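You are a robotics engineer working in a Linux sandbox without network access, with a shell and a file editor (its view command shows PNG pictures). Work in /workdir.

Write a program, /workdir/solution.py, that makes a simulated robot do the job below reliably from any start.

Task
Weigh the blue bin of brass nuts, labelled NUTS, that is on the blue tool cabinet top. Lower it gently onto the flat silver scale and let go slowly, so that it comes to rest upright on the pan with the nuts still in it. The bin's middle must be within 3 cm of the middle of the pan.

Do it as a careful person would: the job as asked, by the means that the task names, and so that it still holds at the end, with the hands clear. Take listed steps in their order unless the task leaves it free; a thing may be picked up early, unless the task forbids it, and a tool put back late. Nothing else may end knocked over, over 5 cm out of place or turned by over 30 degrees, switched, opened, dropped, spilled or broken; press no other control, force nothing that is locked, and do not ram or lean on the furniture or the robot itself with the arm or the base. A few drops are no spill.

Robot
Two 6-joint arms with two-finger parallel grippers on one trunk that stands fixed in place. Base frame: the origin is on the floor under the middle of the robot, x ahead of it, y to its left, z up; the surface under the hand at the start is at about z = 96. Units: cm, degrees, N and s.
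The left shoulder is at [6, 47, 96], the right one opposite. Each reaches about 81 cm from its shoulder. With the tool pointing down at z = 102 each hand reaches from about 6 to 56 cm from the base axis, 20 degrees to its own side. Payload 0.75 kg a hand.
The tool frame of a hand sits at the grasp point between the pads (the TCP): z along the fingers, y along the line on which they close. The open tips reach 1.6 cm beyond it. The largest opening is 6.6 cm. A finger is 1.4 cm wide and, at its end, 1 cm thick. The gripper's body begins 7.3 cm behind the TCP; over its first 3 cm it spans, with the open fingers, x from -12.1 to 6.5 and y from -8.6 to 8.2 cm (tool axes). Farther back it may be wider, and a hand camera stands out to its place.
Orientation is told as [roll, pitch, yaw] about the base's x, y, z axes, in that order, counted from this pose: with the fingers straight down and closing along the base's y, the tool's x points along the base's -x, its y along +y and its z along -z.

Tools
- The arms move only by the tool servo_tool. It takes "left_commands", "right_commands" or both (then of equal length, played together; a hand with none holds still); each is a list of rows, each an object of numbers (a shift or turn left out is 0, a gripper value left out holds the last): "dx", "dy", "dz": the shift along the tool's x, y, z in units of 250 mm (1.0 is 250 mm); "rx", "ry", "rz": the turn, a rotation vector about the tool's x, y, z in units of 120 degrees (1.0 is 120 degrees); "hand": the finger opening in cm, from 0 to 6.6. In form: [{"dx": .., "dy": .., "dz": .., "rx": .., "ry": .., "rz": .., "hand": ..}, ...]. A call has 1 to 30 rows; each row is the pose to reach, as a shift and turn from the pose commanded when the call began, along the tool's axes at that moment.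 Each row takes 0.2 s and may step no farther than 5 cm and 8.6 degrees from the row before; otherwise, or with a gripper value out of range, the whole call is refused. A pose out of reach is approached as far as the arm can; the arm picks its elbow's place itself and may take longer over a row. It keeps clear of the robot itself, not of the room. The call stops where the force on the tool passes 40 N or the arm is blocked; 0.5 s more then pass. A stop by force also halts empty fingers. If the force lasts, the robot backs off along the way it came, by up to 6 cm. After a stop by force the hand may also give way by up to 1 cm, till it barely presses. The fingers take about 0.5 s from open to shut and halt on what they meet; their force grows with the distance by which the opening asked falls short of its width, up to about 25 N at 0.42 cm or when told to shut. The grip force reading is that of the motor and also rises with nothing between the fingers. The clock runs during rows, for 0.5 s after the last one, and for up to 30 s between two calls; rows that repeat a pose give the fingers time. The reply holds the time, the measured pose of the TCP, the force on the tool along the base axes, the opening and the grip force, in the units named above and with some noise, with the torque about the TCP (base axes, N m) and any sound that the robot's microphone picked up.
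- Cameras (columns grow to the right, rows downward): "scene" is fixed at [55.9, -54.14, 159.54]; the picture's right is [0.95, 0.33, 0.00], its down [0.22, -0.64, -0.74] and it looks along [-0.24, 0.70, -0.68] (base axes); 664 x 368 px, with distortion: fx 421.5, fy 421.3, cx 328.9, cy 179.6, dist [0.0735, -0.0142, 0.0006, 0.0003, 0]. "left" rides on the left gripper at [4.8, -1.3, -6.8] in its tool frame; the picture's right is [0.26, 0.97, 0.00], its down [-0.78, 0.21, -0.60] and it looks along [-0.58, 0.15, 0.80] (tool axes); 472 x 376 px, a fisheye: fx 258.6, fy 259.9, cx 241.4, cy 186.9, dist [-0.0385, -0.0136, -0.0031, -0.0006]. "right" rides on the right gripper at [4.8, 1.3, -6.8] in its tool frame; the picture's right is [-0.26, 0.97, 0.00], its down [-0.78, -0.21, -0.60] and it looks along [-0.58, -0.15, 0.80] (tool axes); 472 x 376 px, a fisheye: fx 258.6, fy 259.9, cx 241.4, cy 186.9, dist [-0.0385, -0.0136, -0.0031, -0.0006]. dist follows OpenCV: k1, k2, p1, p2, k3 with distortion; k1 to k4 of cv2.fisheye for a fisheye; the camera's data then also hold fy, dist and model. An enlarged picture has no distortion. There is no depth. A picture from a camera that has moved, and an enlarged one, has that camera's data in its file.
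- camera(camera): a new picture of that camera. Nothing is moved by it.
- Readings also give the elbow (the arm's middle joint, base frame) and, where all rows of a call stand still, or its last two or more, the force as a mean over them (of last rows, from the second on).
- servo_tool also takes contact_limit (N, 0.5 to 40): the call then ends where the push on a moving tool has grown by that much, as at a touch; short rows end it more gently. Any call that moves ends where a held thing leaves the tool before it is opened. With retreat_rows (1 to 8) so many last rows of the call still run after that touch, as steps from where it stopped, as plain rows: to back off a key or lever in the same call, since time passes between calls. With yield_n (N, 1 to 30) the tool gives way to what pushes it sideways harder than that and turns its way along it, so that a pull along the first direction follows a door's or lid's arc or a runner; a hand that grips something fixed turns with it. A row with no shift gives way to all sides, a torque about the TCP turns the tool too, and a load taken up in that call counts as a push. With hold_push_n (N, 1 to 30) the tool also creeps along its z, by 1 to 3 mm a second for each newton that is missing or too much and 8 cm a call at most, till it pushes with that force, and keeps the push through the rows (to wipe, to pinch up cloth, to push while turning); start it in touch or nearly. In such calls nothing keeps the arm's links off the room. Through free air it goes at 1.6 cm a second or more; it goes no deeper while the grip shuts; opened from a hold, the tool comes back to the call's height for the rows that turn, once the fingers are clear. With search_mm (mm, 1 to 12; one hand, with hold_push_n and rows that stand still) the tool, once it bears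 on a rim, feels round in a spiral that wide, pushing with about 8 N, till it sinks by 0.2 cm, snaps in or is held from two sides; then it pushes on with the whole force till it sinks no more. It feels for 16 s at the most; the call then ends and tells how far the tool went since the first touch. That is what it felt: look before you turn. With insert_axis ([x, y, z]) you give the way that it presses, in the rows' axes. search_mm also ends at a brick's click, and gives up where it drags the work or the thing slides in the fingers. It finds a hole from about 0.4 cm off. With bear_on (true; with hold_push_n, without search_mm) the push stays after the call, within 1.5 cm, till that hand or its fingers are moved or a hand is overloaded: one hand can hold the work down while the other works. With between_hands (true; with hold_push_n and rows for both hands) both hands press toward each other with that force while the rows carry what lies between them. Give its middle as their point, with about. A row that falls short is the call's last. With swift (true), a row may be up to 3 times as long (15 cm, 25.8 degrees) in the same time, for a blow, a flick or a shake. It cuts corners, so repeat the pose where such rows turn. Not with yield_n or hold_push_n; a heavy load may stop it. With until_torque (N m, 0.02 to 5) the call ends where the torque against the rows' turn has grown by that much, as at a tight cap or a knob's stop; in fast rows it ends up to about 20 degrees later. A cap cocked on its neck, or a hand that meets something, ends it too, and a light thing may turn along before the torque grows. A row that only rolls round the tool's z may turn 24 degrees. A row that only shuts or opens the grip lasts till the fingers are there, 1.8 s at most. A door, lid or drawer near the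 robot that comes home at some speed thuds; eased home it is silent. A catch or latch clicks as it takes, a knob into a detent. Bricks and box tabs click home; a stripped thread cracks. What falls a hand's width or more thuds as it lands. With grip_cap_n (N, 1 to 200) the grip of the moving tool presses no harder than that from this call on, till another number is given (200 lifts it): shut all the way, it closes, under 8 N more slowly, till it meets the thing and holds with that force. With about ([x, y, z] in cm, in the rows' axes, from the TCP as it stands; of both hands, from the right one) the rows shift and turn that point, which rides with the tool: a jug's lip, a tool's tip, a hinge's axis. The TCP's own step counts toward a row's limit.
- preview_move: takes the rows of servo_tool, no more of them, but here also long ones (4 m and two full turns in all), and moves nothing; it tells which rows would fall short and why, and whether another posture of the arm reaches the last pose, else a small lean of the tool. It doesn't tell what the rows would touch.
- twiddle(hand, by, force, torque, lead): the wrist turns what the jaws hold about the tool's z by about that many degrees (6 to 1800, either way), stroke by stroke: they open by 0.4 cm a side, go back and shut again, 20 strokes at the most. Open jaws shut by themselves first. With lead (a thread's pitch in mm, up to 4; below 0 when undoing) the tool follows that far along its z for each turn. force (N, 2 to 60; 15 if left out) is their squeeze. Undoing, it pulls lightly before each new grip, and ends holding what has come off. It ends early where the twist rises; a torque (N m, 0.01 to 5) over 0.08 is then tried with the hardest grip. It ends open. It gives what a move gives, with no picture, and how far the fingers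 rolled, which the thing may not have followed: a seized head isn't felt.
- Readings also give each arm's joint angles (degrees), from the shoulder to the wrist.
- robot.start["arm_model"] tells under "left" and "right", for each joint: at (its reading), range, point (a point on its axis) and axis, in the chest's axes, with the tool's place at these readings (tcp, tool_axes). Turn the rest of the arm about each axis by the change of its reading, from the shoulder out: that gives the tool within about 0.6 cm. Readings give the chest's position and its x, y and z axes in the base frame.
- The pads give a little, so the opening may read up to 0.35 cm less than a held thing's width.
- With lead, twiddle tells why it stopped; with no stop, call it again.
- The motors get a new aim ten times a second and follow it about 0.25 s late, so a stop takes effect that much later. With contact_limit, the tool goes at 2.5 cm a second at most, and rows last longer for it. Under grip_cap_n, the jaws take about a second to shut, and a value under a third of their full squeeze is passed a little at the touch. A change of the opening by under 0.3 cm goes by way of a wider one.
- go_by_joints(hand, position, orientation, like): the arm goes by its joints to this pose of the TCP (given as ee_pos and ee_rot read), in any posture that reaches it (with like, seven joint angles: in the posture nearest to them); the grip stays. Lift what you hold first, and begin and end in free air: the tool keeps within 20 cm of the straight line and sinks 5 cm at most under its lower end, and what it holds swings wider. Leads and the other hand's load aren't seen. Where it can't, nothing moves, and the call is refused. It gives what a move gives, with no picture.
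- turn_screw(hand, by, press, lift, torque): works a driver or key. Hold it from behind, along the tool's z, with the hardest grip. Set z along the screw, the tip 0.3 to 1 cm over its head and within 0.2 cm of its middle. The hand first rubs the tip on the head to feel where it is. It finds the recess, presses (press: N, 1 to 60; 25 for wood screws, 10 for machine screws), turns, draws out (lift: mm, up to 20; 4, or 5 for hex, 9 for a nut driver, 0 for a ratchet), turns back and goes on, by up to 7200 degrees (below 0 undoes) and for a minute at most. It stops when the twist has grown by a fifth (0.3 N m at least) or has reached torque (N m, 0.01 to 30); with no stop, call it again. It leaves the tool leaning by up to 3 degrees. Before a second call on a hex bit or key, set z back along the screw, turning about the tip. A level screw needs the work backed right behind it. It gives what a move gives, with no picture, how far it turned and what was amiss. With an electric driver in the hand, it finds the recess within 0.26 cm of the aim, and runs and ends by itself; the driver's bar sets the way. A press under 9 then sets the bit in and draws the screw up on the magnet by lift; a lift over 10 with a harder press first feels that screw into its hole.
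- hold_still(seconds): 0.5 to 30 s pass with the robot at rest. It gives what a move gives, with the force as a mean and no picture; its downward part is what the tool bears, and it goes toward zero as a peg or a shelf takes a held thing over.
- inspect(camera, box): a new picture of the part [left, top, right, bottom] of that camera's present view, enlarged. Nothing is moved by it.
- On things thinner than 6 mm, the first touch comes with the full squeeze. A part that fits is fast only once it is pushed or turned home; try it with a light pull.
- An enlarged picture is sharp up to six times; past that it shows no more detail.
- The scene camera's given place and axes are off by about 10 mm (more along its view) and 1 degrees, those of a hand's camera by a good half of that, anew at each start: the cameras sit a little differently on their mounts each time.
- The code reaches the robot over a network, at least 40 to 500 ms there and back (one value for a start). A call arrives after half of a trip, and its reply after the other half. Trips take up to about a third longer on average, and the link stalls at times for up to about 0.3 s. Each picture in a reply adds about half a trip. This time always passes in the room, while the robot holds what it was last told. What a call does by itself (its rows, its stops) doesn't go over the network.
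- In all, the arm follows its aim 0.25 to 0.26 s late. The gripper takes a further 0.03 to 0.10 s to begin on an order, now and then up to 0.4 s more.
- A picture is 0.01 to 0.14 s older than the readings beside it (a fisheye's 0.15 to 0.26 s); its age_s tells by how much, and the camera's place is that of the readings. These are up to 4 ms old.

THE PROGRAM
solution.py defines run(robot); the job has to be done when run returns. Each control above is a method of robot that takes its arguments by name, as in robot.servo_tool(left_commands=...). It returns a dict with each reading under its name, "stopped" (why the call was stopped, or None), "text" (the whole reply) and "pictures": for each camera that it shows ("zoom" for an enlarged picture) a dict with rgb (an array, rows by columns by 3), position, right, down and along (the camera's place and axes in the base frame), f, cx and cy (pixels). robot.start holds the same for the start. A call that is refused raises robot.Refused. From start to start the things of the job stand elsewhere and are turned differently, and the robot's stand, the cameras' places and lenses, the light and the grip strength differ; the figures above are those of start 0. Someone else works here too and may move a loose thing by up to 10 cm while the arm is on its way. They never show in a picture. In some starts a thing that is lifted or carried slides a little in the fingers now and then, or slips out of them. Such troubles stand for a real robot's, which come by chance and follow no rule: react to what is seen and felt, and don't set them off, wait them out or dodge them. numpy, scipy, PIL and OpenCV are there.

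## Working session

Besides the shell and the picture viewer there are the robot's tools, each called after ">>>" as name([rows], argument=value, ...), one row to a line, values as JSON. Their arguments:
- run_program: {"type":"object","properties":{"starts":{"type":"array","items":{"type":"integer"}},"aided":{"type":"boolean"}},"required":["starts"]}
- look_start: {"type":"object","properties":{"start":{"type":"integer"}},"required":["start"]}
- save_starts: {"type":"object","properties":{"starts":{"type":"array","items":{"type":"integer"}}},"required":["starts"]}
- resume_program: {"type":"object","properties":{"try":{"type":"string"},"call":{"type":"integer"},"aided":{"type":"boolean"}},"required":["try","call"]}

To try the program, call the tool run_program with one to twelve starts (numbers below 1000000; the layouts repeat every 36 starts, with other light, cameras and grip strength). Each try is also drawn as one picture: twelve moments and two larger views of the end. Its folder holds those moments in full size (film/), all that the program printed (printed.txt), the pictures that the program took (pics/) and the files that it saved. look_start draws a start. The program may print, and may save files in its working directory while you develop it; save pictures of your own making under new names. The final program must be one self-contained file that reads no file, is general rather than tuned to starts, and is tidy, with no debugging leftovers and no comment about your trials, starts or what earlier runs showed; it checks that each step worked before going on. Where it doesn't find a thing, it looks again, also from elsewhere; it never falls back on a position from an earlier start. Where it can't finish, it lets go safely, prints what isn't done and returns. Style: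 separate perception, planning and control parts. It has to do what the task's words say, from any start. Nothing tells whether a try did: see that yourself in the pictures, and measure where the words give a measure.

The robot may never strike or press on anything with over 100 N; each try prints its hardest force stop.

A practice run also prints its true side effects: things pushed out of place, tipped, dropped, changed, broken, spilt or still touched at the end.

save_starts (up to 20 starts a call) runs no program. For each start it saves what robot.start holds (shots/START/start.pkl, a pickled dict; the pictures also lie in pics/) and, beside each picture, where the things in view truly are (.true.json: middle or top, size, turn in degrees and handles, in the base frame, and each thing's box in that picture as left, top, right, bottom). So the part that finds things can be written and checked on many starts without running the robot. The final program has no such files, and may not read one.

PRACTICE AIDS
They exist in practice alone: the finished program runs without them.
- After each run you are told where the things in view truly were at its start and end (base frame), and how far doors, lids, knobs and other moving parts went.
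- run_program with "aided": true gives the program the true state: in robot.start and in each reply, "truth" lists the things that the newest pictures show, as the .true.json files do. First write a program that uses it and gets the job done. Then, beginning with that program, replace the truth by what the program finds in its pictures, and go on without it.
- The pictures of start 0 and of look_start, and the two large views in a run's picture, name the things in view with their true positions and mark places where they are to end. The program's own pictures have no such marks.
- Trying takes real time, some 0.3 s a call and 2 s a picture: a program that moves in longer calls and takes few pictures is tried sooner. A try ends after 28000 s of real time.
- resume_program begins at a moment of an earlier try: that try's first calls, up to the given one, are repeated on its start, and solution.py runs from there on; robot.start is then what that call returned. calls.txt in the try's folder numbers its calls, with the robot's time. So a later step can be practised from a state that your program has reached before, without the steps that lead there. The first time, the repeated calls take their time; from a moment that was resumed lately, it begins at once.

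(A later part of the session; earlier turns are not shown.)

```bash
cd /workdir; mkdir -p dev; cat > dev/summ.py <<'E'
import json,pickle,sys
import numpy as np
from PIL import Image, ImageDraw
for s in range(36):
    st=pickle.load(open(f'shots/{s}/start.pkl','rb'))
    T={}
    for c in ['scene','left','right']:
        for t in json.load(open(f'shots/{s}/pics/000_{c}.true.json'))['things']:
            T[(t['name'],tuple(t.get('centre',t.get('top'))))]=t
    print(s,'cam',st['pictures']['scene']['position'],st['pictures']['scene']['rgb'].shape,st['pictures']['scene']['f'],'L',st['left_ee_pos'],'R',st['right_ee_pos'],'chest',st['chest position'], st['pictures']['left']['rgb'].shape,st['pictures']['left']['f'])
    for (n,c),t in T.items():
        if 'bin' in n or 'scale' in n:
            print('    ',n,c,t.get('size'),t.get('yaw'))
    print('    ',[ (n,c) for (n,c) in T if not('bin' in n or 'scale' in n or 'offcut' in n)])
E
python3 dev/summ.py
cat > dev/mont.py <<'E'
import pickle,sys
import numpy as np
from PIL import Image, ImageDraw
def mont(ims,cols,path,labels=None):
    w=max(i.shape[1] for i in ims);h=max(i.shape[0] for i in ims)
    rows=(len(ims)+cols-1)//cols
    M=Image.new('RGB',(w*cols,h*rows))
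    d=ImageDraw.Draw(M)
    for k,i in enumerate(ims):
        M.paste(Image.fromarray(i),((k%cols)*w,(k//cols)*h))
        if labels: d.text(((k%cols)*w+3,(k//cols)*h+3),str(labels[k]),fill=(255,255,0))
    M.save(path)
if __name__=='__main__':
    for b in range(3):
        ss=list(range(b*12,b*12+12))
        mont([pickle.load(open(f'shots/{s}/start.pkl','rb'))['pictures']['scene']['rgb'] for s in ss],3,f'dev/scene{b}.png',ss)
E
python3 dev/mont.py
```

```text
0 cam [ 55.9  -54.14 159.54] (368, 664, 3) 421.5 L [27.22, 10.14, 114.69] R [26.63, -11.39, 114.73] chest [-0.01, 0.0, 95.99] (376, 472, 3) 258.6
     blue parts bin (39.0, 18.5, 100.4) [15.0, 23.5, 8.8] -90.0
     kitchen scale pan (41.8, -14.4, 97.8) [14.6, 14.0] -90.0
     kitchen scale tare button (31.4, -19.9, 97.9) None None
     kitchen scale (40.0, -14.4, 96.9) [17.0, 22.0, 1.8] -90.0
     top blue tool cabinet drawer (38.1, -7.0, 84.1) None None
     [('brass thumb nut', (31.4, 16.2, 97.2)), ('brass thumb nut', (35.0, 19.4, 97.2)), ('brass thumb nut', (39.1, 21.2, 97.2)), ('rubber stamp', (50.0, -27.4, 99.9)), ('paint brush', (39.0, 36.0, 90.8)), ('marker pen', (60.0, 18.6, 96.9)), ('scrap tin', (62.0, -11.4, 99.0)), ('ink pad', (62.0, -26.4, 96.8))]
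1 cam [-30.7   36.5  155.23] (368, 664, 3) 494.8 L [29.08, 20.26, 117.81] R [30.02, -46.97, 115.83] chest [-0.01, -0.01, 95.98] (376, 472, 3) 258.6
     blue parts bin (39.5, 29.8, 100.4) [15.0, 23.5, 8.8] -90.0
     kitchen scale pan (41.8, -5.6, 97.8) [14.6, 14.0] -90.0
     kitchen scale (40.0, -5.6, 96.9) [17.0, 22.0, 1.8] -90.0
     top blue tool cabinet drawer (38.1, 8.0, 84.1) None None
     kitchen scale tare button (31.4, -11.1, 97.9) None None
     [('brass thumb nut', (31.9, 27.5, 97.2)), ('brass thumb nut', (35.5, 30.7, 97.2)), ('brass thumb nut', (39.6, 32.5, 97.2)), ('marker pen', (60.0, 27.4, 96.9)), ('rubber stamp', (50.0, -18.6, 99.9)), ('paint brush', (39.0, 51.0, 90.8)), ('scrap tin', (62.0, -2.6, 99.0))]
2 cam [-17.59  51.1  196.09] (368, 664, 3) 494.8 L [27.66, 8.77, 114.69] R [30.84, -17.45, 114.84] chest [0.02, -0.0, 96.0] (376, 472, 3) 258.6
     blue parts bin (40.2, 14.4, 100.4) [15.0, 23.5, 8.8] -90.0
     kitchen scale pan (41.8, -17.4, 97.8) [14.6, 14.0] -90.0
     kitchen scale tare button (31.4, -22.9, 97.9) None None
     kitchen scale (40.0, -17.4, 96.9) [17.0, 22.0, 1.8] -90.0
     top blue tool cabinet drawer (38.1, -2.0, 84.1) None None
     [('brass thumb nut', (32.6, 12.1, 97.2)), ('brass thumb nut', (36.2, 15.3, 97.2)), ('brass thumb nut', (40.3, 17.1, 97.2)), ('rubber stamp', (50.0, -30.4, 99.9)), ('scrap tin', (62.0, -14.4, 99.0)), ('ink pad', (62.0, -29.4, 96.8)), ('marker pen', (60.0, 15.6, 96.9)), ('paint brush', (39.0, 41.0, 90.8))]
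3 cam [-14.04  19.37 181.62] (368, 664, 3) 494.8 L [28.41, 41.55, 114.96] R [30.06, -47.04, 115.84] chest [0.01, 0.0, 96.01] (376, 472, 3) 258.6
     blue parts bin (43.8, 32.0, 100.4) [15.0, 23.5, 8.8] -90.0
     kitchen scale pan (41.8, 13.3, 97.8) [14.6, 14.0] -90.0
     kitchen scale (40.0, 13.3, 96.9) [17.0, 22.0, 1.8] -90.0
     top blue tool cabinet drawer (38.1, 28.0, 84.1) None None
     kitchen scale tare button (31.4, 7.8, 97.9) None None
     [('brass thumb nut', (36.2, 29.7, 97.2)), ('brass thumb nut', (39.8, 32.9, 97.2)), ('brass thumb nut', (43.9, 34.7, 97.2)), ('marker pen', (60.0, 46.3, 96.9)), ('paint brush', (39.0, 71.0, 90.8))]
4 cam [-14.18  72.52 162.47] (368, 664, 3) 445.0 L [24.15, 66.88, 114.0] R [28.14, -7.18, 114.68] chest [-0.0, 0.02, 96.0] (376, 472, 3) 258.6
     blue parts bin (48.8, 15.7, 100.4) [15.0, 23.5, 8.8] -90.0
     kitchen scale pan (51.8, -7.2, 97.8) [14.6, 14.0] -90.0
     kitchen scale tare button (41.4, -12.7, 97.9) None None
     kitchen scale (50.0, -7.2, 96.9) [17.0, 22.0, 1.8] -90.0
     top blue tool cabinet drawer (48.1, 8.0, 84.1) None None
     [('measuring jug', (48.0, 69.0, 97.2)), ('brass thumb nut', (44.8, 16.6, 97.2)), ('rubber stamp', (60.0, -20.2, 99.9)), ('paint brush', (49.0, 51.0, 90.8))]
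5 cam [ -7.29  73.28 174.84] (368, 664, 3) 382.6 L [25.75, 65.3, 113.69] R [27.49, -9.33, 114.73] chest [-0.0, -0.01, 96.0] (376, 472, 3) 258.6
     blue parts bin (42.4, 13.7, 100.4) [15.0, 23.5, 8.8] -90.0
     kitchen scale pan (41.8, -13.8, 97.8) [14.6, 14.0] -90.0
     kitchen scale tare button (31.4, -19.3, 97.9) None None
     kitchen scale (40.0, -13.8, 96.9) [17.0, 22.0, 1.8] -90.0
     top blue tool cabinet drawer (38.1, -7.0, 84.1) None None
     [('measuring jug', (38.0, 54.0, 97.2)), ('brass thumb nut', (34.8, 11.4, 97.2)), ('brass thumb nut', (38.4, 14.6, 97.2)), ('rubber stamp', (50.0, -26.8, 99.9)), ('brass thumb nut', (42.5, 16.4, 97.2)), ('blue polishing cloth', (50.3, 75.3, 90.1)), ('scrap tin', (62.0, -10.8, 99.0)), ('paint brush', (39.0, 36.0, 90.8)), ('ink pad', (62.0, -25.8, 96.8)), ('lid', (64.0, 57.5, 100.6)), ('parts wash tub', (64.0, 57.5, 95.4))]
6 cam [-32.87  87.96 201.59] (368, 664, 3) 494.8 L [25.88, 65.16, 113.85] R [25.98, -12.96, 114.82] chest [-0.02, 0.0, 96.0] (376, 472, 3) 258.6
     blue parts bin (39.4, 15.9, 100.4) [15.0, 23.5, 8.8] -90.0
     kitchen scale pan (41.8, -16.7, 97.8) [14.6, 14.0] -90.0
     kitchen scale tare button (31.4, -22.2, 97.9) None None
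     kitchen scale (40.0, -16.7, 96.9) [17.0, 22.0, 1.8] -90.0
     top blue tool cabinet drawer (38.1, -7.0, 84.1) None None
     [('measuring jug', (38.0, 54.0, 97.2)), ('rubber stamp', (50.0, -29.7, 99.9)), ('blue polishing cloth', (50.3, 75.3, 90.1)), ('brass thumb nut', (35.4, 16.8, 97.2)), ('brass thumb nut', (39.5, 18.6, 97.2)), ('scrap tin', (62.0, -13.7, 99.0)), ('paint brush', (39.0, 36.0, 90.8)), ('lid', (64.0, 57.5, 100.6)), ('ink pad', (62.0, -28.7, 96.8)), ('parts wash tub', (64.0, 57.5, 95.4)), ('desk lamp', (52.1, 95.0, 112.8))]
7 cam [ -1.51  64.07 184.55] (368, 664, 3) 347.1 L [27.38, 63.36, 114.22] R [25.55, -13.66, 114.81] chest [-0.0, 0.01, 96.01] (376, 472, 3) 258.6
     blue parts bin (44.6, 13.2, 100.4) [15.0, 23.5, 8.8] -90.0
     kitchen scale pan (41.8, -21.4, 97.8) [14.6, 14.0] -90.0
     kitchen scale tare button (31.4, -26.9, 97.9) None None
     kitchen scale (40.0, -21.4, 96.9) [17.0, 22.0, 1.8] -90.0
     top blue tool cabinet drawer (38.1, -12.0, 84.1) None None
     [('measuring jug', (38.0, 49.0, 97.2)), ('brass thumb nut', (37.0, 10.9, 97.2)), ('blue polishing cloth', (50.3, 70.3, 90.1)), ('brass thumb nut', (40.6, 14.1, 97.2)), ('rubber stamp', (50.0, -34.4, 99.9)), ('brass thumb nut', (44.7, 15.9, 97.2)), ('lid', (64.0, 52.5, 100.6)), ('scrap tin', (62.0, -18.4, 99.0)), ('paint brush', (39.0, 31.0, 90.8)), ('desk lamp', (52.1, 90.0, 112.8)), ('parts wash tub', (64.0, 52.5, 95.4))]
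8 cam [ 72.55  75.56 211.37] (368, 664, 3) 494.8 L [30.08, 46.99, 115.77] R [29.7, -29.5, 114.87] chest [-0.01, 0.01, 96.01] (376, 472, 3) 258.6
     blue parts bin (45.9, -4.6, 100.4) [15.0, 23.5, 8.8] -90.0
     kitchen scale pan (46.8, -27.9, 97.8) [14.6, 14.0] -90.0
     kitchen scale tare button (36.4, -33.4, 97.9) None None
     kitchen scale (45.0, -27.9, 96.9) [17.0, 22.0, 1.8] -90.0
     top blue tool cabinet drawer (43.1, -12.0, 84.1) None None
     [('measuring jug', (43.0, 49.0, 97.2)), ('brass thumb nut', (38.3, -6.9, 97.2)), ('rubber stamp', (55.0, -40.9, 99.9)), ('paint brush', (44.0, 31.0, 90.8)), ('brass thumb nut', (41.9, -3.7, 97.2)), ('lid', (67.0, 35.0, 116.0)), ('scrap tin', (67.0, -24.9, 99.0)), ('ink pad', (67.0, -39.1, 96.8)), ('distilled water jug', (67.0, 35.0, 103.4)), ('lid', (69.0, 52.5, 100.6)), ('blue polishing cloth', (55.3, 70.3, 90.1))]
9 cam [  0.52  73.5  159.49] (368, 664, 3) 468.6 L [30.04, 47.02, 115.79] R [27.68, -22.15, 114.82] chest [0.0, 0.0, 95.98] (376, 472, 3) 258.6
     blue parts bin (43.6, 4.9, 100.4) [15.0, 23.5, 8.8] -90.0
     kitchen scale pan (41.8, -31.1, 97.8) [14.6, 14.0] -90.0
     kitchen scale tare button (31.4, -36.6, 97.9) None None
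     kitchen scale (40.0, -31.1, 96.9) [17.0, 22.0, 1.8] -90.0
     top blue tool cabinet drawer (38.1, -17.0, 84.1) None None
     [('measuring jug', (38.0, 44.0, 97.2)), ('brass thumb nut', (36.0, 2.6, 97.2)), ('paint brush', (39.0, 26.0, 90.8)), ('rubber stamp', (50.0, -44.1, 99.9)), ('lid', (62.0, 30.0, 116.0)), ('lid', (64.0, 47.5, 100.6)), ('blue polishing cloth', (50.3, 65.3, 90.1)), ('distilled water jug', (62.0, 30.0, 103.4)), ('scrap tin', (62.0, -28.1, 99.0)), ('parts wash tub', (64.0, 47.5, 95.4)), ('ink pad', (62.0, -43.1, 96.8))]
10 cam [ 57.59 -57.12 164.65] (368, 664, 3) 447.7 L [28.27, 6.92, 114.64] R [28.85, -20.61, 114.81] chest [-0.01, 0.02, 95.99] (376, 472, 3) 258.6
     blue parts bin (44.8, -1.0, 100.4) [15.0, 23.5, 8.8] -90.0
     kitchen scale pan (46.8, -21.1, 97.8) [14.6, 14.0] -90.0
     kitchen scale tare button (36.4, -26.6, 97.9) None None
     kitchen scale (45.0, -21.1, 96.9) [17.0, 22.0, 1.8] -90.0
     top blue tool cabinet drawer (43.1, -7.0, 84.1) None None
     [('brass thumb nut', (37.2, -3.3, 97.2)), ('brass thumb nut', (40.8, -0.1, 97.2)), ('brass thumb nut', (44.9, 1.7, 97.2)), ('rubber stamp', (55.0, -34.1, 99.9)), ('paint brush', (44.0, 36.0, 90.8)), ('marker pen', (65.0, 11.9, 96.9)), ('scrap tin', (67.0, -18.1, 99.0)), ('ink pad', (67.0, -33.1, 96.8))]
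11 cam [-35.05  72.23 211.85] (368, 664, 3) 494.8 L [22.77, 68.0, 114.1] R [30.02, -47.01, 115.86] chest [0.0, -0.0, 96.01] (376, 472, 3) 258.6
     blue parts bin (48.6, 25.9, 100.4) [15.0, 23.5, 8.8] -90.0
     kitchen scale pan (46.8, -11.7, 97.8) [14.6, 14.0] -90.0
     kitchen scale tare button (36.4, -17.2, 97.9) None None
     kitchen scale (45.0, -11.7, 96.9) [17.0, 22.0, 1.8] -90.0
     [('measuring jug', (43.0, 64.0, 97.2)), ('rubber stamp', (55.0, -24.7, 99.9)), ('paint brush', (44.0, 46.0, 90.8)), ('blue polishing cloth', (55.3, 85.3, 90.1))]
12 cam [-27.45  86.9  205.83] (368, 664, 3) 494.8 L [24.77, 66.24, 113.99] R [27.72, -8.48, 114.72] chest [-0.0, 0.01, 96.0] (376, 472, 3) 258.6
     blue parts bin (39.5, 17.5, 100.4) [15.0, 23.5, 8.8] -90.0
     kitchen scale pan (41.8, -13.4, 97.8) [14.6, 14.0] -90.0
     kitchen scale tare button (31.4, -18.9, 97.9) None None
     kitchen scale (40.0, -13.4, 96.9) [17.0, 22.0, 1.8] -90.0
     top blue tool cabinet drawer (38.1, -7.0, 84.1) None None
     [('measuring jug', (38.0, 54.0, 97.2)), ('brass thumb nut', (31.9, 15.2, 97.2)), ('brass thumb nut', (35.5, 18.4, 97.2)), ('rubber stamp', (50.0, -26.4, 99.9)), ('brass thumb nut', (39.6, 20.2, 97.2)), ('blue polishing cloth', (50.3, 75.3, 90.1)), ('scrap tin', (62.0, -10.4, 99.0)), ('ink pad', (62.0, -25.4, 96.8)), ('paint brush', (39.0, 36.0, 90.8)), ('lid', (64.0, 57.5, 100.6))]
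13 cam [-45.37 112.24 223.72] (368, 664, 3) 494.8 L [23.91, 67.06, 114.1] R [27.71, -8.65, 114.63] chest [0.01, -0.01, 96.0] (376, 472, 3) 258.6
     blue parts bin (50.1, 19.8, 100.4) [15.0, 23.5, 8.8] -90.0
     kitchen scale pan (51.8, -10.1, 97.8) [14.6, 14.0] -90.0
     kitchen scale tare button (41.4, -15.6, 97.9) None None
     kitchen scale (50.0, -10.1, 96.9) [17.0, 22.0, 1.8] -90.0
     top blue tool cabinet drawer (48.1, -2.0, 84.1) None None
     [('measuring jug', (48.0, 59.0, 97.2)), ('rubber stamp', (60.0, -23.1, 99.9)), ('brass thumb nut', (46.1, 20.7, 97.2)), ('paint brush', (49.0, 41.0, 90.8))]
14 cam [ 36.46 -61.86 180.9 ] (368, 664, 3) 494.8 L [24.63, 33.88, 120.07] R [30.01, -47.04, 115.83] chest [0.0, -0.01, 96.01] (376, 472, 3) 258.6
     blue parts bin (42.7, 38.8, 100.4) [15.0, 23.5, 8.8] -90.0
     kitchen scale pan (41.8, 3.0, 97.8) [14.6, 14.0] -90.0
     kitchen scale (40.0, 3.0, 96.9) [17.0, 22.0, 1.8] -90.0
     top blue tool cabinet drawer (38.1, 18.0, 84.1) None None
     kitchen scale tare button (31.4, -2.5, 97.9) None None
     [('brass thumb nut', (35.1, 36.5, 97.2)), ('brass thumb nut', (38.7, 39.7, 97.2)), ('brass thumb nut', (42.8, 41.5, 97.2)), ('marker pen', (60.0, 36.0, 96.9)), ('paint brush', (39.0, 61.0, 90.8))]
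15 cam [ 54.23 -67.52 172.93] (368, 664, 3) 399.8 L [31.29, 27.8, 114.88] R [30.05, -46.99, 115.81] chest [-0.0, -0.0, 96.0] (376, 472, 3) 258.6
     blue parts bin (46.0, 34.0, 100.4) [15.0, 23.5, 8.8] -90.0
     kitchen scale pan (46.8, -2.0, 97.8) [14.6, 14.0] -90.0
     top blue tool cabinet drawer (43.1, 13.0, 84.1) None None
     kitchen scale (45.0, -2.0, 96.9) [17.0, 22.0, 1.8] -90.0
     kitchen scale tare button (36.4, -7.5, 97.9) None None
     [('brass thumb nut', (38.4, 31.7, 97.2)), ('brass thumb nut', (42.0, 34.9, 97.2)), ('brass thumb nut', (46.1, 36.7, 97.2)), ('marker pen', (65.0, 31.0, 96.9)), ('paint brush', (44.0, 56.0, 90.8)), ('rubber stamp', (55.0, -15.0, 99.9))]
16 cam [-10.94  67.14 171.76] (368, 664, 3) 379.8 L [23.07, 67.8, 113.98] R [28.77, -5.81, 114.72] chest [0.01, 0.01, 96.01] (376, 472, 3) 258.6
     blue parts bin (53.5, 21.6, 100.4) [15.0, 23.5, 8.8] -90.0
     kitchen scale pan (51.8, -7.4, 97.8) [14.6, 14.0] -90.0
     kitchen scale tare button (41.4, -12.9, 97.9) None None
     kitchen scale (50.0, -7.4, 96.9) [17.0, 22.0, 1.8] -90.0
     top blue tool cabinet drawer (48.1, 8.0, 84.1) None None
     [('measuring jug', (48.0, 69.0, 97.2)), ('rubber stamp', (60.0, -20.4, 99.9)), ('paint brush', (49.0, 51.0, 90.8)), ('brass thumb nut', (49.5, 22.5, 97.2)), ('brass thumb nut', (53.6, 24.3, 97.2))]
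17 cam [ 63.38 -75.9  154.65] (368, 664, 3) 494.8 L [30.34, 18.45, 114.81] R [30.08, -47.07, 115.81] chest [-0.0, -0.0, 96.0] (376, 472, 3) 258.6
     blue parts bin (42.0, 27.3, 100.4) [15.0, 23.5, 8.8] -90.0
     kitchen scale pan (41.8, -6.4, 97.8) [14.6, 14.0] -90.0
     kitchen scale (40.0, -6.4, 96.9) [17.0, 22.0, 1.8] -90.0
     top blue tool cabinet drawer (38.1, 8.0, 84.1) None None
     kitchen scale tare button (31.4, -11.9, 97.9) None None
     [('brass thumb nut', (34.4, 25.0, 97.2)), ('brass thumb nut', (38.0, 28.2, 97.2)), ('brass thumb nut', (42.1, 30.0, 97.2)), ('marker pen', (60.0, 26.6, 96.9)), ('rubber stamp', (50.0, -19.4, 99.9)), ('paint brush', (39.0, 51.0, 90.8)), ('scrap tin', (62.0, -3.4, 99.0))]
18 cam [ 51.56  74.12 169.55] (368, 664, 3) 439.3 L [30.06, 47.01, 116.32] R [30.42, -18.21, 116.89] chest [-0.0, 0.01, 96.0] (376, 472, 3) 258.6
     blue parts bin (48.7, 6.2, 100.4) [15.0, 23.5, 8.8] -90.0
     kitchen scale pan (46.8, -24.2, 97.8) [14.6, 14.0] -90.0
     kitchen scale tare button (36.4, -29.7, 97.9) None None
     kitchen scale (45.0, -24.2, 96.9) [17.0, 22.0, 1.8] -90.0
     top blue tool cabinet drawer (43.1, -17.0, 84.1) None None
     [('measuring jug', (43.0, 44.0, 97.2)), ('brass thumb nut', (41.1, 3.9, 97.2)), ('brass thumb nut', (44.7, 7.1, 97.2)), ('rubber stamp', (55.0, -37.2, 99.9)), ('paint brush', (44.0, 26.0, 90.8)), ('brass thumb nut', (48.8, 8.9, 97.2)), ('lid', (67.0, 30.0, 116.0)), ('blue polishing cloth', (55.3, 65.3, 90.1)), ('scrap tin', (67.0, -21.2, 99.0)), ('lid', (69.0, 47.5, 100.6)), ('distilled water jug', (67.0, 30.0, 103.4))]
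19 cam [ 74.94 -50.53 194.73] (368, 664, 3) 494.8 L [27.12, 22.89, 114.89] R [28.32, -6.55, 114.88] chest [0.0, 0.0, 95.98] (376, 472, 3) 258.6
     blue parts bin (40.2, 25.2, 100.4) [15.0, 23.5, 8.8] -90.0
     kitchen scale pan (43.7, -3.0, 97.8) [14.6, 14.0] -90.0
     kitchen scale tare button (33.3, -8.5, 97.9) None None
     kitchen scale (41.9, -3.0, 96.9) [17.0, 22.0, 1.8] -90.0
     top blue tool cabinet drawer (38.1, 8.0, 84.1) None None
     [('brass thumb nut', (32.6, 22.9, 97.2)), ('brass thumb nut', (36.2, 26.1, 97.2)), ('brass thumb nut', (40.3, 27.9, 97.2)), ('rubber stamp', (51.9, -16.0, 99.9)), ('paint brush', (39.0, 51.0, 90.8)), ('ink pad', (63.9, -15.0, 96.8)), ('marker pen', (61.9, 30.0, 96.9)), ('scrap tin', (63.9, 0.0, 99.0))]
20 cam [ -8.37  63.43 180.8 ] (368, 664, 3) 365.2 L [24.33, 66.71, 113.95] R [27.54, -9.07, 114.64] chest [0.01, 0.02, 96.01] (376, 472, 3) 258.6
     blue parts bin (46.1, 19.8, 100.4) [15.0, 23.5, 8.8] -90.0
     kitchen scale pan (46.8, -12.9, 97.8) [14.6, 14.0] -90.0
     kitchen scale tare button (36.4, -18.4, 97.9) None None
     kitchen scale (45.0, -12.9, 96.9) [17.0, 22.0, 1.8] -90.0
     top blue tool cabinet drawer (43.1, 3.0, 84.1) None None
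     [('measuring jug', (43.0, 64.0, 97.2)), ('rubber stamp', (55.0, -25.9, 99.9)), ('brass thumb nut', (42.1, 20.7, 97.2)), ('paint brush', (44.0, 46.0, 90.8)), ('brass thumb nut', (46.2, 22.5, 97.2)), ('scrap tin', (67.0, -9.9, 99.0)), ('blue polishing cloth', (55.3, 85.3, 90.1)), ('ink pad', (67.0, -24.1, 96.8))]
21 cam [ 25.72  65.44 152.73] (368, 664, 3) 494.8 L [28.85, 20.63, 114.8] R [28.28, -6.82, 114.69] chest [-0.02, -0.01, 96.0] (376, 472, 3) 258.6
     blue parts bin (49.2, 20.0, 100.4) [15.0, 23.5, 8.8] -90.0
     kitchen scale pan (46.8, -5.1, 97.8) [14.6, 14.0] -90.0
     kitchen scale tare button (36.4, -10.6, 97.9) None None
     kitchen scale (45.0, -5.1, 96.9) [17.0, 22.0, 1.8] -90.0
     top blue tool cabinet drawer (43.1, 3.0, 84.1) None None
     [('brass thumb nut', (41.6, 17.7, 97.2)), ('brass thumb nut', (45.2, 20.9, 97.2)), ('brass thumb nut', (49.3, 22.7, 97.2)), ('rubber stamp', (55.0, -18.1, 99.9)), ('paint brush', (44.0, 46.0, 90.8)), ('marker pen', (65.0, 27.9, 96.9)), ('ink pad', (67.0, -17.1, 96.8)), ('scrap tin', (67.0, -2.1, 99.0))]
22 cam [ 65.75 -48.74 146.22] (368, 664, 3) 482.4 L [29.42, 19.73, 114.79] R [27.88, -8.12, 114.65] chest [-0.01, -0.0, 96.02] (376, 472, 3) 258.6
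     blue parts bin (47.9, 16.8, 100.4) [15.0, 23.5, 8.8] -90.0
     kitchen scale pan (46.8, -1.7, 97.8) [14.6, 14.0] -90.0
     kitchen scale tare button (36.4, -7.2, 97.9) None None
     kitchen scale (45.0, -1.7, 96.9) [17.0, 22.0, 1.8] -90.0
     top blue tool cabinet drawer (43.1, 13.0, 84.1) None None
     [('brass thumb nut', (43.9, 17.7, 97.2)), ('brass thumb nut', (48.0, 19.5, 97.2)), ('rubber stamp', (55.0, -14.7, 99.9)), ('marker pen', (65.0, 31.3, 96.9)), ('ink pad', (67.0, -13.7, 96.8)), ('scrap tin', (67.0, 1.3, 99.0))]
23 cam [ 89.97 -64.36 166.39] (368, 664, 3) 494.8 L [20.66, 69.5, 114.17] R [30.04, -47.01, 115.84] chest [0.02, -0.01, 95.99] (376, 472, 3) 258.6
     blue parts bin (49.0, 22.2, 100.4) [15.0, 23.5, 8.8] -90.0
     kitchen scale pan (51.8, 2.9, 97.8) [14.6, 14.0] -90.0
     [('measuring jug', (48.0, 79.0, 97.2)), ('paint brush', (49.0, 61.0, 90.8))]
24 cam [ 58.15 -35.55 172.25] (368, 664, 3) 468.8 L [31.12, 17.03, 114.79] R [27.14, -10.34, 114.71] chest [0.01, 0.01, 96.01] (376, 472, 3) 258.6
     blue parts bin (48.9, 14.4, 100.4) [15.0, 23.5, 8.8] -90.0
     kitchen scale pan (51.8, -6.8, 97.8) [14.6, 14.0] -90.0
     kitchen scale tare button (41.4, -12.3, 97.9) None None
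     kitchen scale (50.0, -6.8, 96.9) [17.0, 22.0, 1.8] -90.0
     top blue tool cabinet drawer (48.1, 8.0, 84.1) None None
     [('brass thumb nut', (41.3, 12.1, 97.2)), ('brass thumb nut', (44.9, 15.3, 97.2)), ('brass thumb nut', (49.0, 17.1, 97.2)), ('rubber stamp', (60.0, -19.8, 99.9)), ('marker pen', (70.0, 26.2, 96.9))]
25 cam [ 73.22 -36.75 155.48] (368, 664, 3) 479.5 L [29.09, 20.19, 114.82] R [27.8, -8.52, 114.68] chest [0.02, -0.01, 95.99] (376, 472, 3) 258.6
     blue parts bin (48.0, 19.5, 100.4) [15.0, 23.5, 8.8] -90.0
     kitchen scale pan (46.8, -0.7, 97.8) [14.6, 14.0] -90.0
     kitchen scale tare button (36.4, -6.2, 97.9) None None
     kitchen scale (45.0, -0.7, 96.9) [17.0, 22.0, 1.8] -90.0
     top blue tool cabinet drawer (43.1, 13.0, 84.1) None None
     [('brass thumb nut', (44.0, 20.4, 97.2)), ('brass thumb nut', (48.1, 22.2, 97.2)), ('rubber stamp', (55.0, -13.7, 99.9)), ('ink pad', (67.0, -12.7, 96.8)), ('marker pen', (65.0, 32.3, 96.9)), ('scrap tin', (67.0, 2.3, 99.0))]
26 cam [ 56.27 -75.69 199.67] (368, 664, 3) 494.8 L [28.59, 55.23, 115.77] R [29.6, -37.9, 114.95] chest [-0.02, -0.0, 96.0] (376, 472, 3) 258.6
     blue parts bin (55.7, -46.6, 100.4) [15.0, 23.5, 8.8] -90.0
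     kitchen scale pan (46.8, -63.9, 97.8) [14.6, 14.0] -90.0
     kitchen scale (45.0, -63.9, 96.9) [17.0, 22.0, 1.8] -90.0
     kitchen scale tare button (36.4, -69.4, 97.9) None None
     top blue tool cabinet drawer (43.1, -57.0, 84.1) None None
     [('brass thumb nut', (48.1, -48.9, 97.2)), ('brass thumb nut', (51.7, -45.7, 97.2)), ('brass thumb nut', (55.7, -43.9, 97.2)), ('paint brush', (44.0, -14.0, 90.8)), ('desk lamp', (57.1, 45.0, 112.8)), ('marker pen', (65.0, -30.9, 96.9))]
27 cam [ 59.47 -59.19 178.36] (368, 664, 3) 414.1 L [28.34, 30.85, 114.91] R [30.05, -46.98, 115.84] chest [-0.0, 0.01, 96.0] (376, 472, 3) 258.6
     blue parts bin (44.5, 31.8, 100.4) [15.0, 23.5, 8.8] -90.0
     kitchen scale pan (41.8, 11.6, 97.8) [14.6, 14.0] -90.0
     kitchen scale (40.0, 11.6, 96.9) [17.0, 22.0, 1.8] -90.0
     kitchen scale tare button (31.4, 6.1, 97.9) None None
     top blue tool cabinet drawer (38.1, 18.0, 84.1) None None
     [('brass thumb nut', (36.9, 29.5, 97.2)), ('brass thumb nut', (40.5, 32.7, 97.2)), ('brass thumb nut', (44.6, 34.5, 97.2)), ('marker pen', (60.0, 44.1, 96.9)), ('paint brush', (39.0, 61.0, 90.8)), ('scrap tin', (62.0, 14.6, 99.0)), ('rubber stamp', (50.0, -1.4, 99.9))]
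28 cam [ 22.97  60.93 180.59] (368, 664, 3) 494.8 L [30.01, 47.03, 115.82] R [28.6, -20.9, 114.86] chest [-0.0, 0.0, 95.99] (376, 472, 3) 258.6
     blue parts bin (48.3, 6.8, 100.4) [15.0, 23.5, 8.8] -90.0
     kitchen scale pan (46.8, -23.7, 97.8) [14.6, 14.0] -90.0
     kitchen scale tare button (36.4, -29.2, 97.9) None None
     kitchen scale (45.0, -23.7, 96.9) [17.0, 22.0, 1.8] -90.0
     top blue tool cabinet drawer (43.1, -17.0, 84.1) None None
     [('measuring jug', (43.0, 44.0, 97.2)), ('brass thumb nut', (40.7, 4.5, 97.2)), ('rubber stamp', (55.0, -36.7, 99.9)), ('paint brush', (44.0, 26.0, 90.8)), ('brass thumb nut', (44.3, 7.7, 97.2)), ('brass thumb nut', (48.4, 9.5, 97.2)), ('blue polishing cloth', (55.3, 65.3, 90.1)), ('lid', (67.0, 30.0, 116.0)), ('scrap tin', (67.0, -20.7, 99.0)), ('lid', (69.0, 47.5, 100.6)), ('distilled water jug', (67.0, 30.0, 103.4))]
29 cam [ 88.73 -60.1  176.62] (368, 664, 3) 494.8 L [19.77, 70.13, 114.24] R [30.06, -47.0, 115.87] chest [0.02, -0.01, 95.99] (376, 472, 3) 258.6
     blue parts bin (52.8, 27.1, 100.4) [15.0, 23.5, 8.8] -90.0
     kitchen scale pan (51.8, 3.7, 97.8) [14.6, 14.0] -90.0
     [('measuring jug', (48.0, 79.0, 97.2)), ('paint brush', (49.0, 61.0, 90.8))]
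30 cam [ 34.1   71.49 147.72] (368, 664, 3) 494.8 L [30.82, 17.64, 114.76] R [28.08, -7.34, 114.62] chest [0.01, -0.01, 96.01] (376, 472, 3) 258.6
     blue parts bin (48.0, 21.0, 100.4) [15.0, 23.5, 8.8] -90.0
     kitchen scale pan (46.8, -3.6, 97.8) [14.6, 14.0] -90.0
     kitchen scale tare button (36.4, -9.1, 97.9) None None
     kitchen scale (45.0, -3.6, 96.9) [17.0, 22.0, 1.8] -90.0
     top blue tool cabinet drawer (43.1, 3.0, 84.1) None None
     [('brass thumb nut', (40.4, 18.7, 97.2)), ('brass thumb nut', (44.0, 21.9, 97.2)), ('brass thumb nut', (48.1, 23.7, 97.2)), ('rubber stamp', (55.0, -16.6, 99.9)), ('paint brush', (44.0, 46.0, 90.8)), ('marker pen', (65.0, 29.4, 96.9)), ('ink pad', (67.0, -15.6, 96.8)), ('scrap tin', (67.0, -0.6, 99.0))]
31 cam [ 71.72 -39.73 168.12] (368, 664, 3) 371.4 L [25.34, 65.74, 114.38] R [27.39, -9.67, 114.68] chest [0.02, 0.0, 96.0] (376, 472, 3) 258.6
     blue parts bin (50.2, 10.1, 100.4) [15.0, 23.5, 8.8] -90.0
     kitchen scale pan (51.8, -7.8, 97.8) [14.6, 14.0] -90.0
     kitchen scale tare button (41.4, -13.3, 97.9) None None
     kitchen scale (50.0, -7.8, 96.9) [17.0, 22.0, 1.8] -90.0
     top blue tool cabinet drawer (48.1, 8.0, 84.1) None None
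     [('measuring jug', (48.0, 69.0, 97.2)), ('brass thumb nut', (42.6, 7.8, 97.2)), ('brass thumb nut', (46.2, 11.0, 97.2)), ('brass thumb nut', (50.3, 12.8, 97.2)), ('paint brush', (49.0, 51.0, 90.8)), ('rubber stamp', (60.0, -20.8, 99.9))]
32 cam [ 84.38 -81.2  172.65] (368, 664, 3) 494.8 L [28.29, 6.57, 114.62] R [27.01, -22.93, 114.86] chest [0.01, -0.0, 95.99] (376, 472, 3) 258.6
     blue parts bin (44.5, 0.7, 100.4) [15.0, 23.5, 8.8] -90.0
     kitchen scale pan (41.8, -19.0, 97.8) [14.6, 14.0] -90.0
     kitchen scale tare button (31.4, -24.5, 97.9) None None
     kitchen scale (40.0, -19.0, 96.9) [17.0, 22.0, 1.8] -90.0
     top blue tool cabinet drawer (38.1, -12.0, 84.1) None None
     [('brass thumb nut', (36.9, -1.6, 97.2)), ('brass thumb nut', (40.5, 1.6, 97.2)), ('brass thumb nut', (44.6, 3.4, 97.2)), ('rubber stamp', (50.0, -32.0, 99.9)), ('paint brush', (39.0, 31.0, 90.8)), ('marker pen', (60.0, 14.0, 96.9)), ('ink pad', (62.0, -31.0, 96.8)), ('scrap tin', (62.0, -16.0, 99.0)), ('lid', (62.0, 35.0, 116.0))]
33 cam [ 60.04 -48.42 166.13] (368, 664, 3) 416.4 L [26.54, 11.82, 114.72] R [26.48, -11.86, 114.8] chest [0.01, 0.02, 96.0] (376, 472, 3) 258.6
     blue parts bin (40.7, 11.6, 100.4) [15.0, 23.5, 8.8] -90.0
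     kitchen scale pan (41.8, -17.6, 97.8) [14.6, 14.0] -90.0
     kitchen scale tare button (31.4, -23.1, 97.9) None None
     kitchen scale (40.0, -17.6, 96.9) [17.0, 22.0, 1.8] -90.0
     top blue tool cabinet drawer (38.1, -2.0, 84.1) None None
     [('brass thumb nut', (33.1, 9.3, 97.2)), ('brass thumb nut', (36.7, 12.5, 97.2)), ('brass thumb nut', (40.8, 14.3, 97.2)), ('rubber stamp', (50.0, -30.6, 99.9)), ('marker pen', (60.0, 15.4, 96.9)), ('scrap tin', (62.0, -14.6, 99.0)), ('paint brush', (39.0, 41.0, 90.8)), ('ink pad', (62.0, -29.6, 96.8))]
34 cam [ 44.71 -29.91 182.02] (368, 664, 3) 494.8 L [24.36, 66.68, 114.07] R [26.98, -10.74, 114.69] chest [0.01, 0.0, 96.01] (376, 472, 3) 258.6
     blue parts bin (44.9, 12.5, 100.4) [15.0, 23.5, 8.8] -90.0
     kitchen scale pan (46.8, -5.9, 97.8) [14.6, 14.0] -90.0
     kitchen scale tare button (36.4, -11.4, 97.9) None None
     kitchen scale (45.0, -5.9, 96.9) [17.0, 22.0, 1.8] -90.0
     top blue tool cabinet drawer (43.1, 3.0, 84.1) None None
     [('measuring jug', (43.0, 64.0, 97.2)), ('brass thumb nut', (37.3, 10.2, 97.2)), ('rubber stamp', (55.0, -18.9, 99.9)), ('brass thumb nut', (40.9, 13.4, 97.2)), ('brass thumb nut', (45.0, 15.2, 97.2)), ('paint brush', (44.0, 46.0, 90.8)), ('ink pad', (67.0, -17.9, 96.8)), ('blue polishing cloth', (55.3, 85.3, 90.1)), ('scrap tin', (67.0, -2.9, 99.0))]
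35 cam [ -4.12 -86.01 191.51] (368, 664, 3) 494.8 L [27.7, 22.15, 114.84] R [30.07, -46.98, 115.82] chest [0.0, -0.0, 96.01] (376, 472, 3) 258.6
     blue parts bin (47.0, 22.9, 100.4) [15.0, 23.5, 8.8] -90.0
     kitchen scale pan (46.8, 5.6, 97.8) [14.6, 14.0] -90.0
     kitchen scale tare button (36.4, 0.1, 97.9) None None
     kitchen scale (45.0, 5.6, 96.9) [17.0, 22.0, 1.8] -90.0
     top blue tool cabinet drawer (43.1, 13.0, 84.1) None None
     [('brass thumb nut', (43.0, 23.8, 97.2)), ('brass thumb nut', (47.1, 25.6, 97.2)), ('rubber stamp', (55.0, -7.4, 99.9)), ('marker pen', (65.0, 38.6, 96.9)), ('scrap tin', (67.0, 8.6, 99.0)), ('paint brush', (44.0, 56.0, 90.8))]
```

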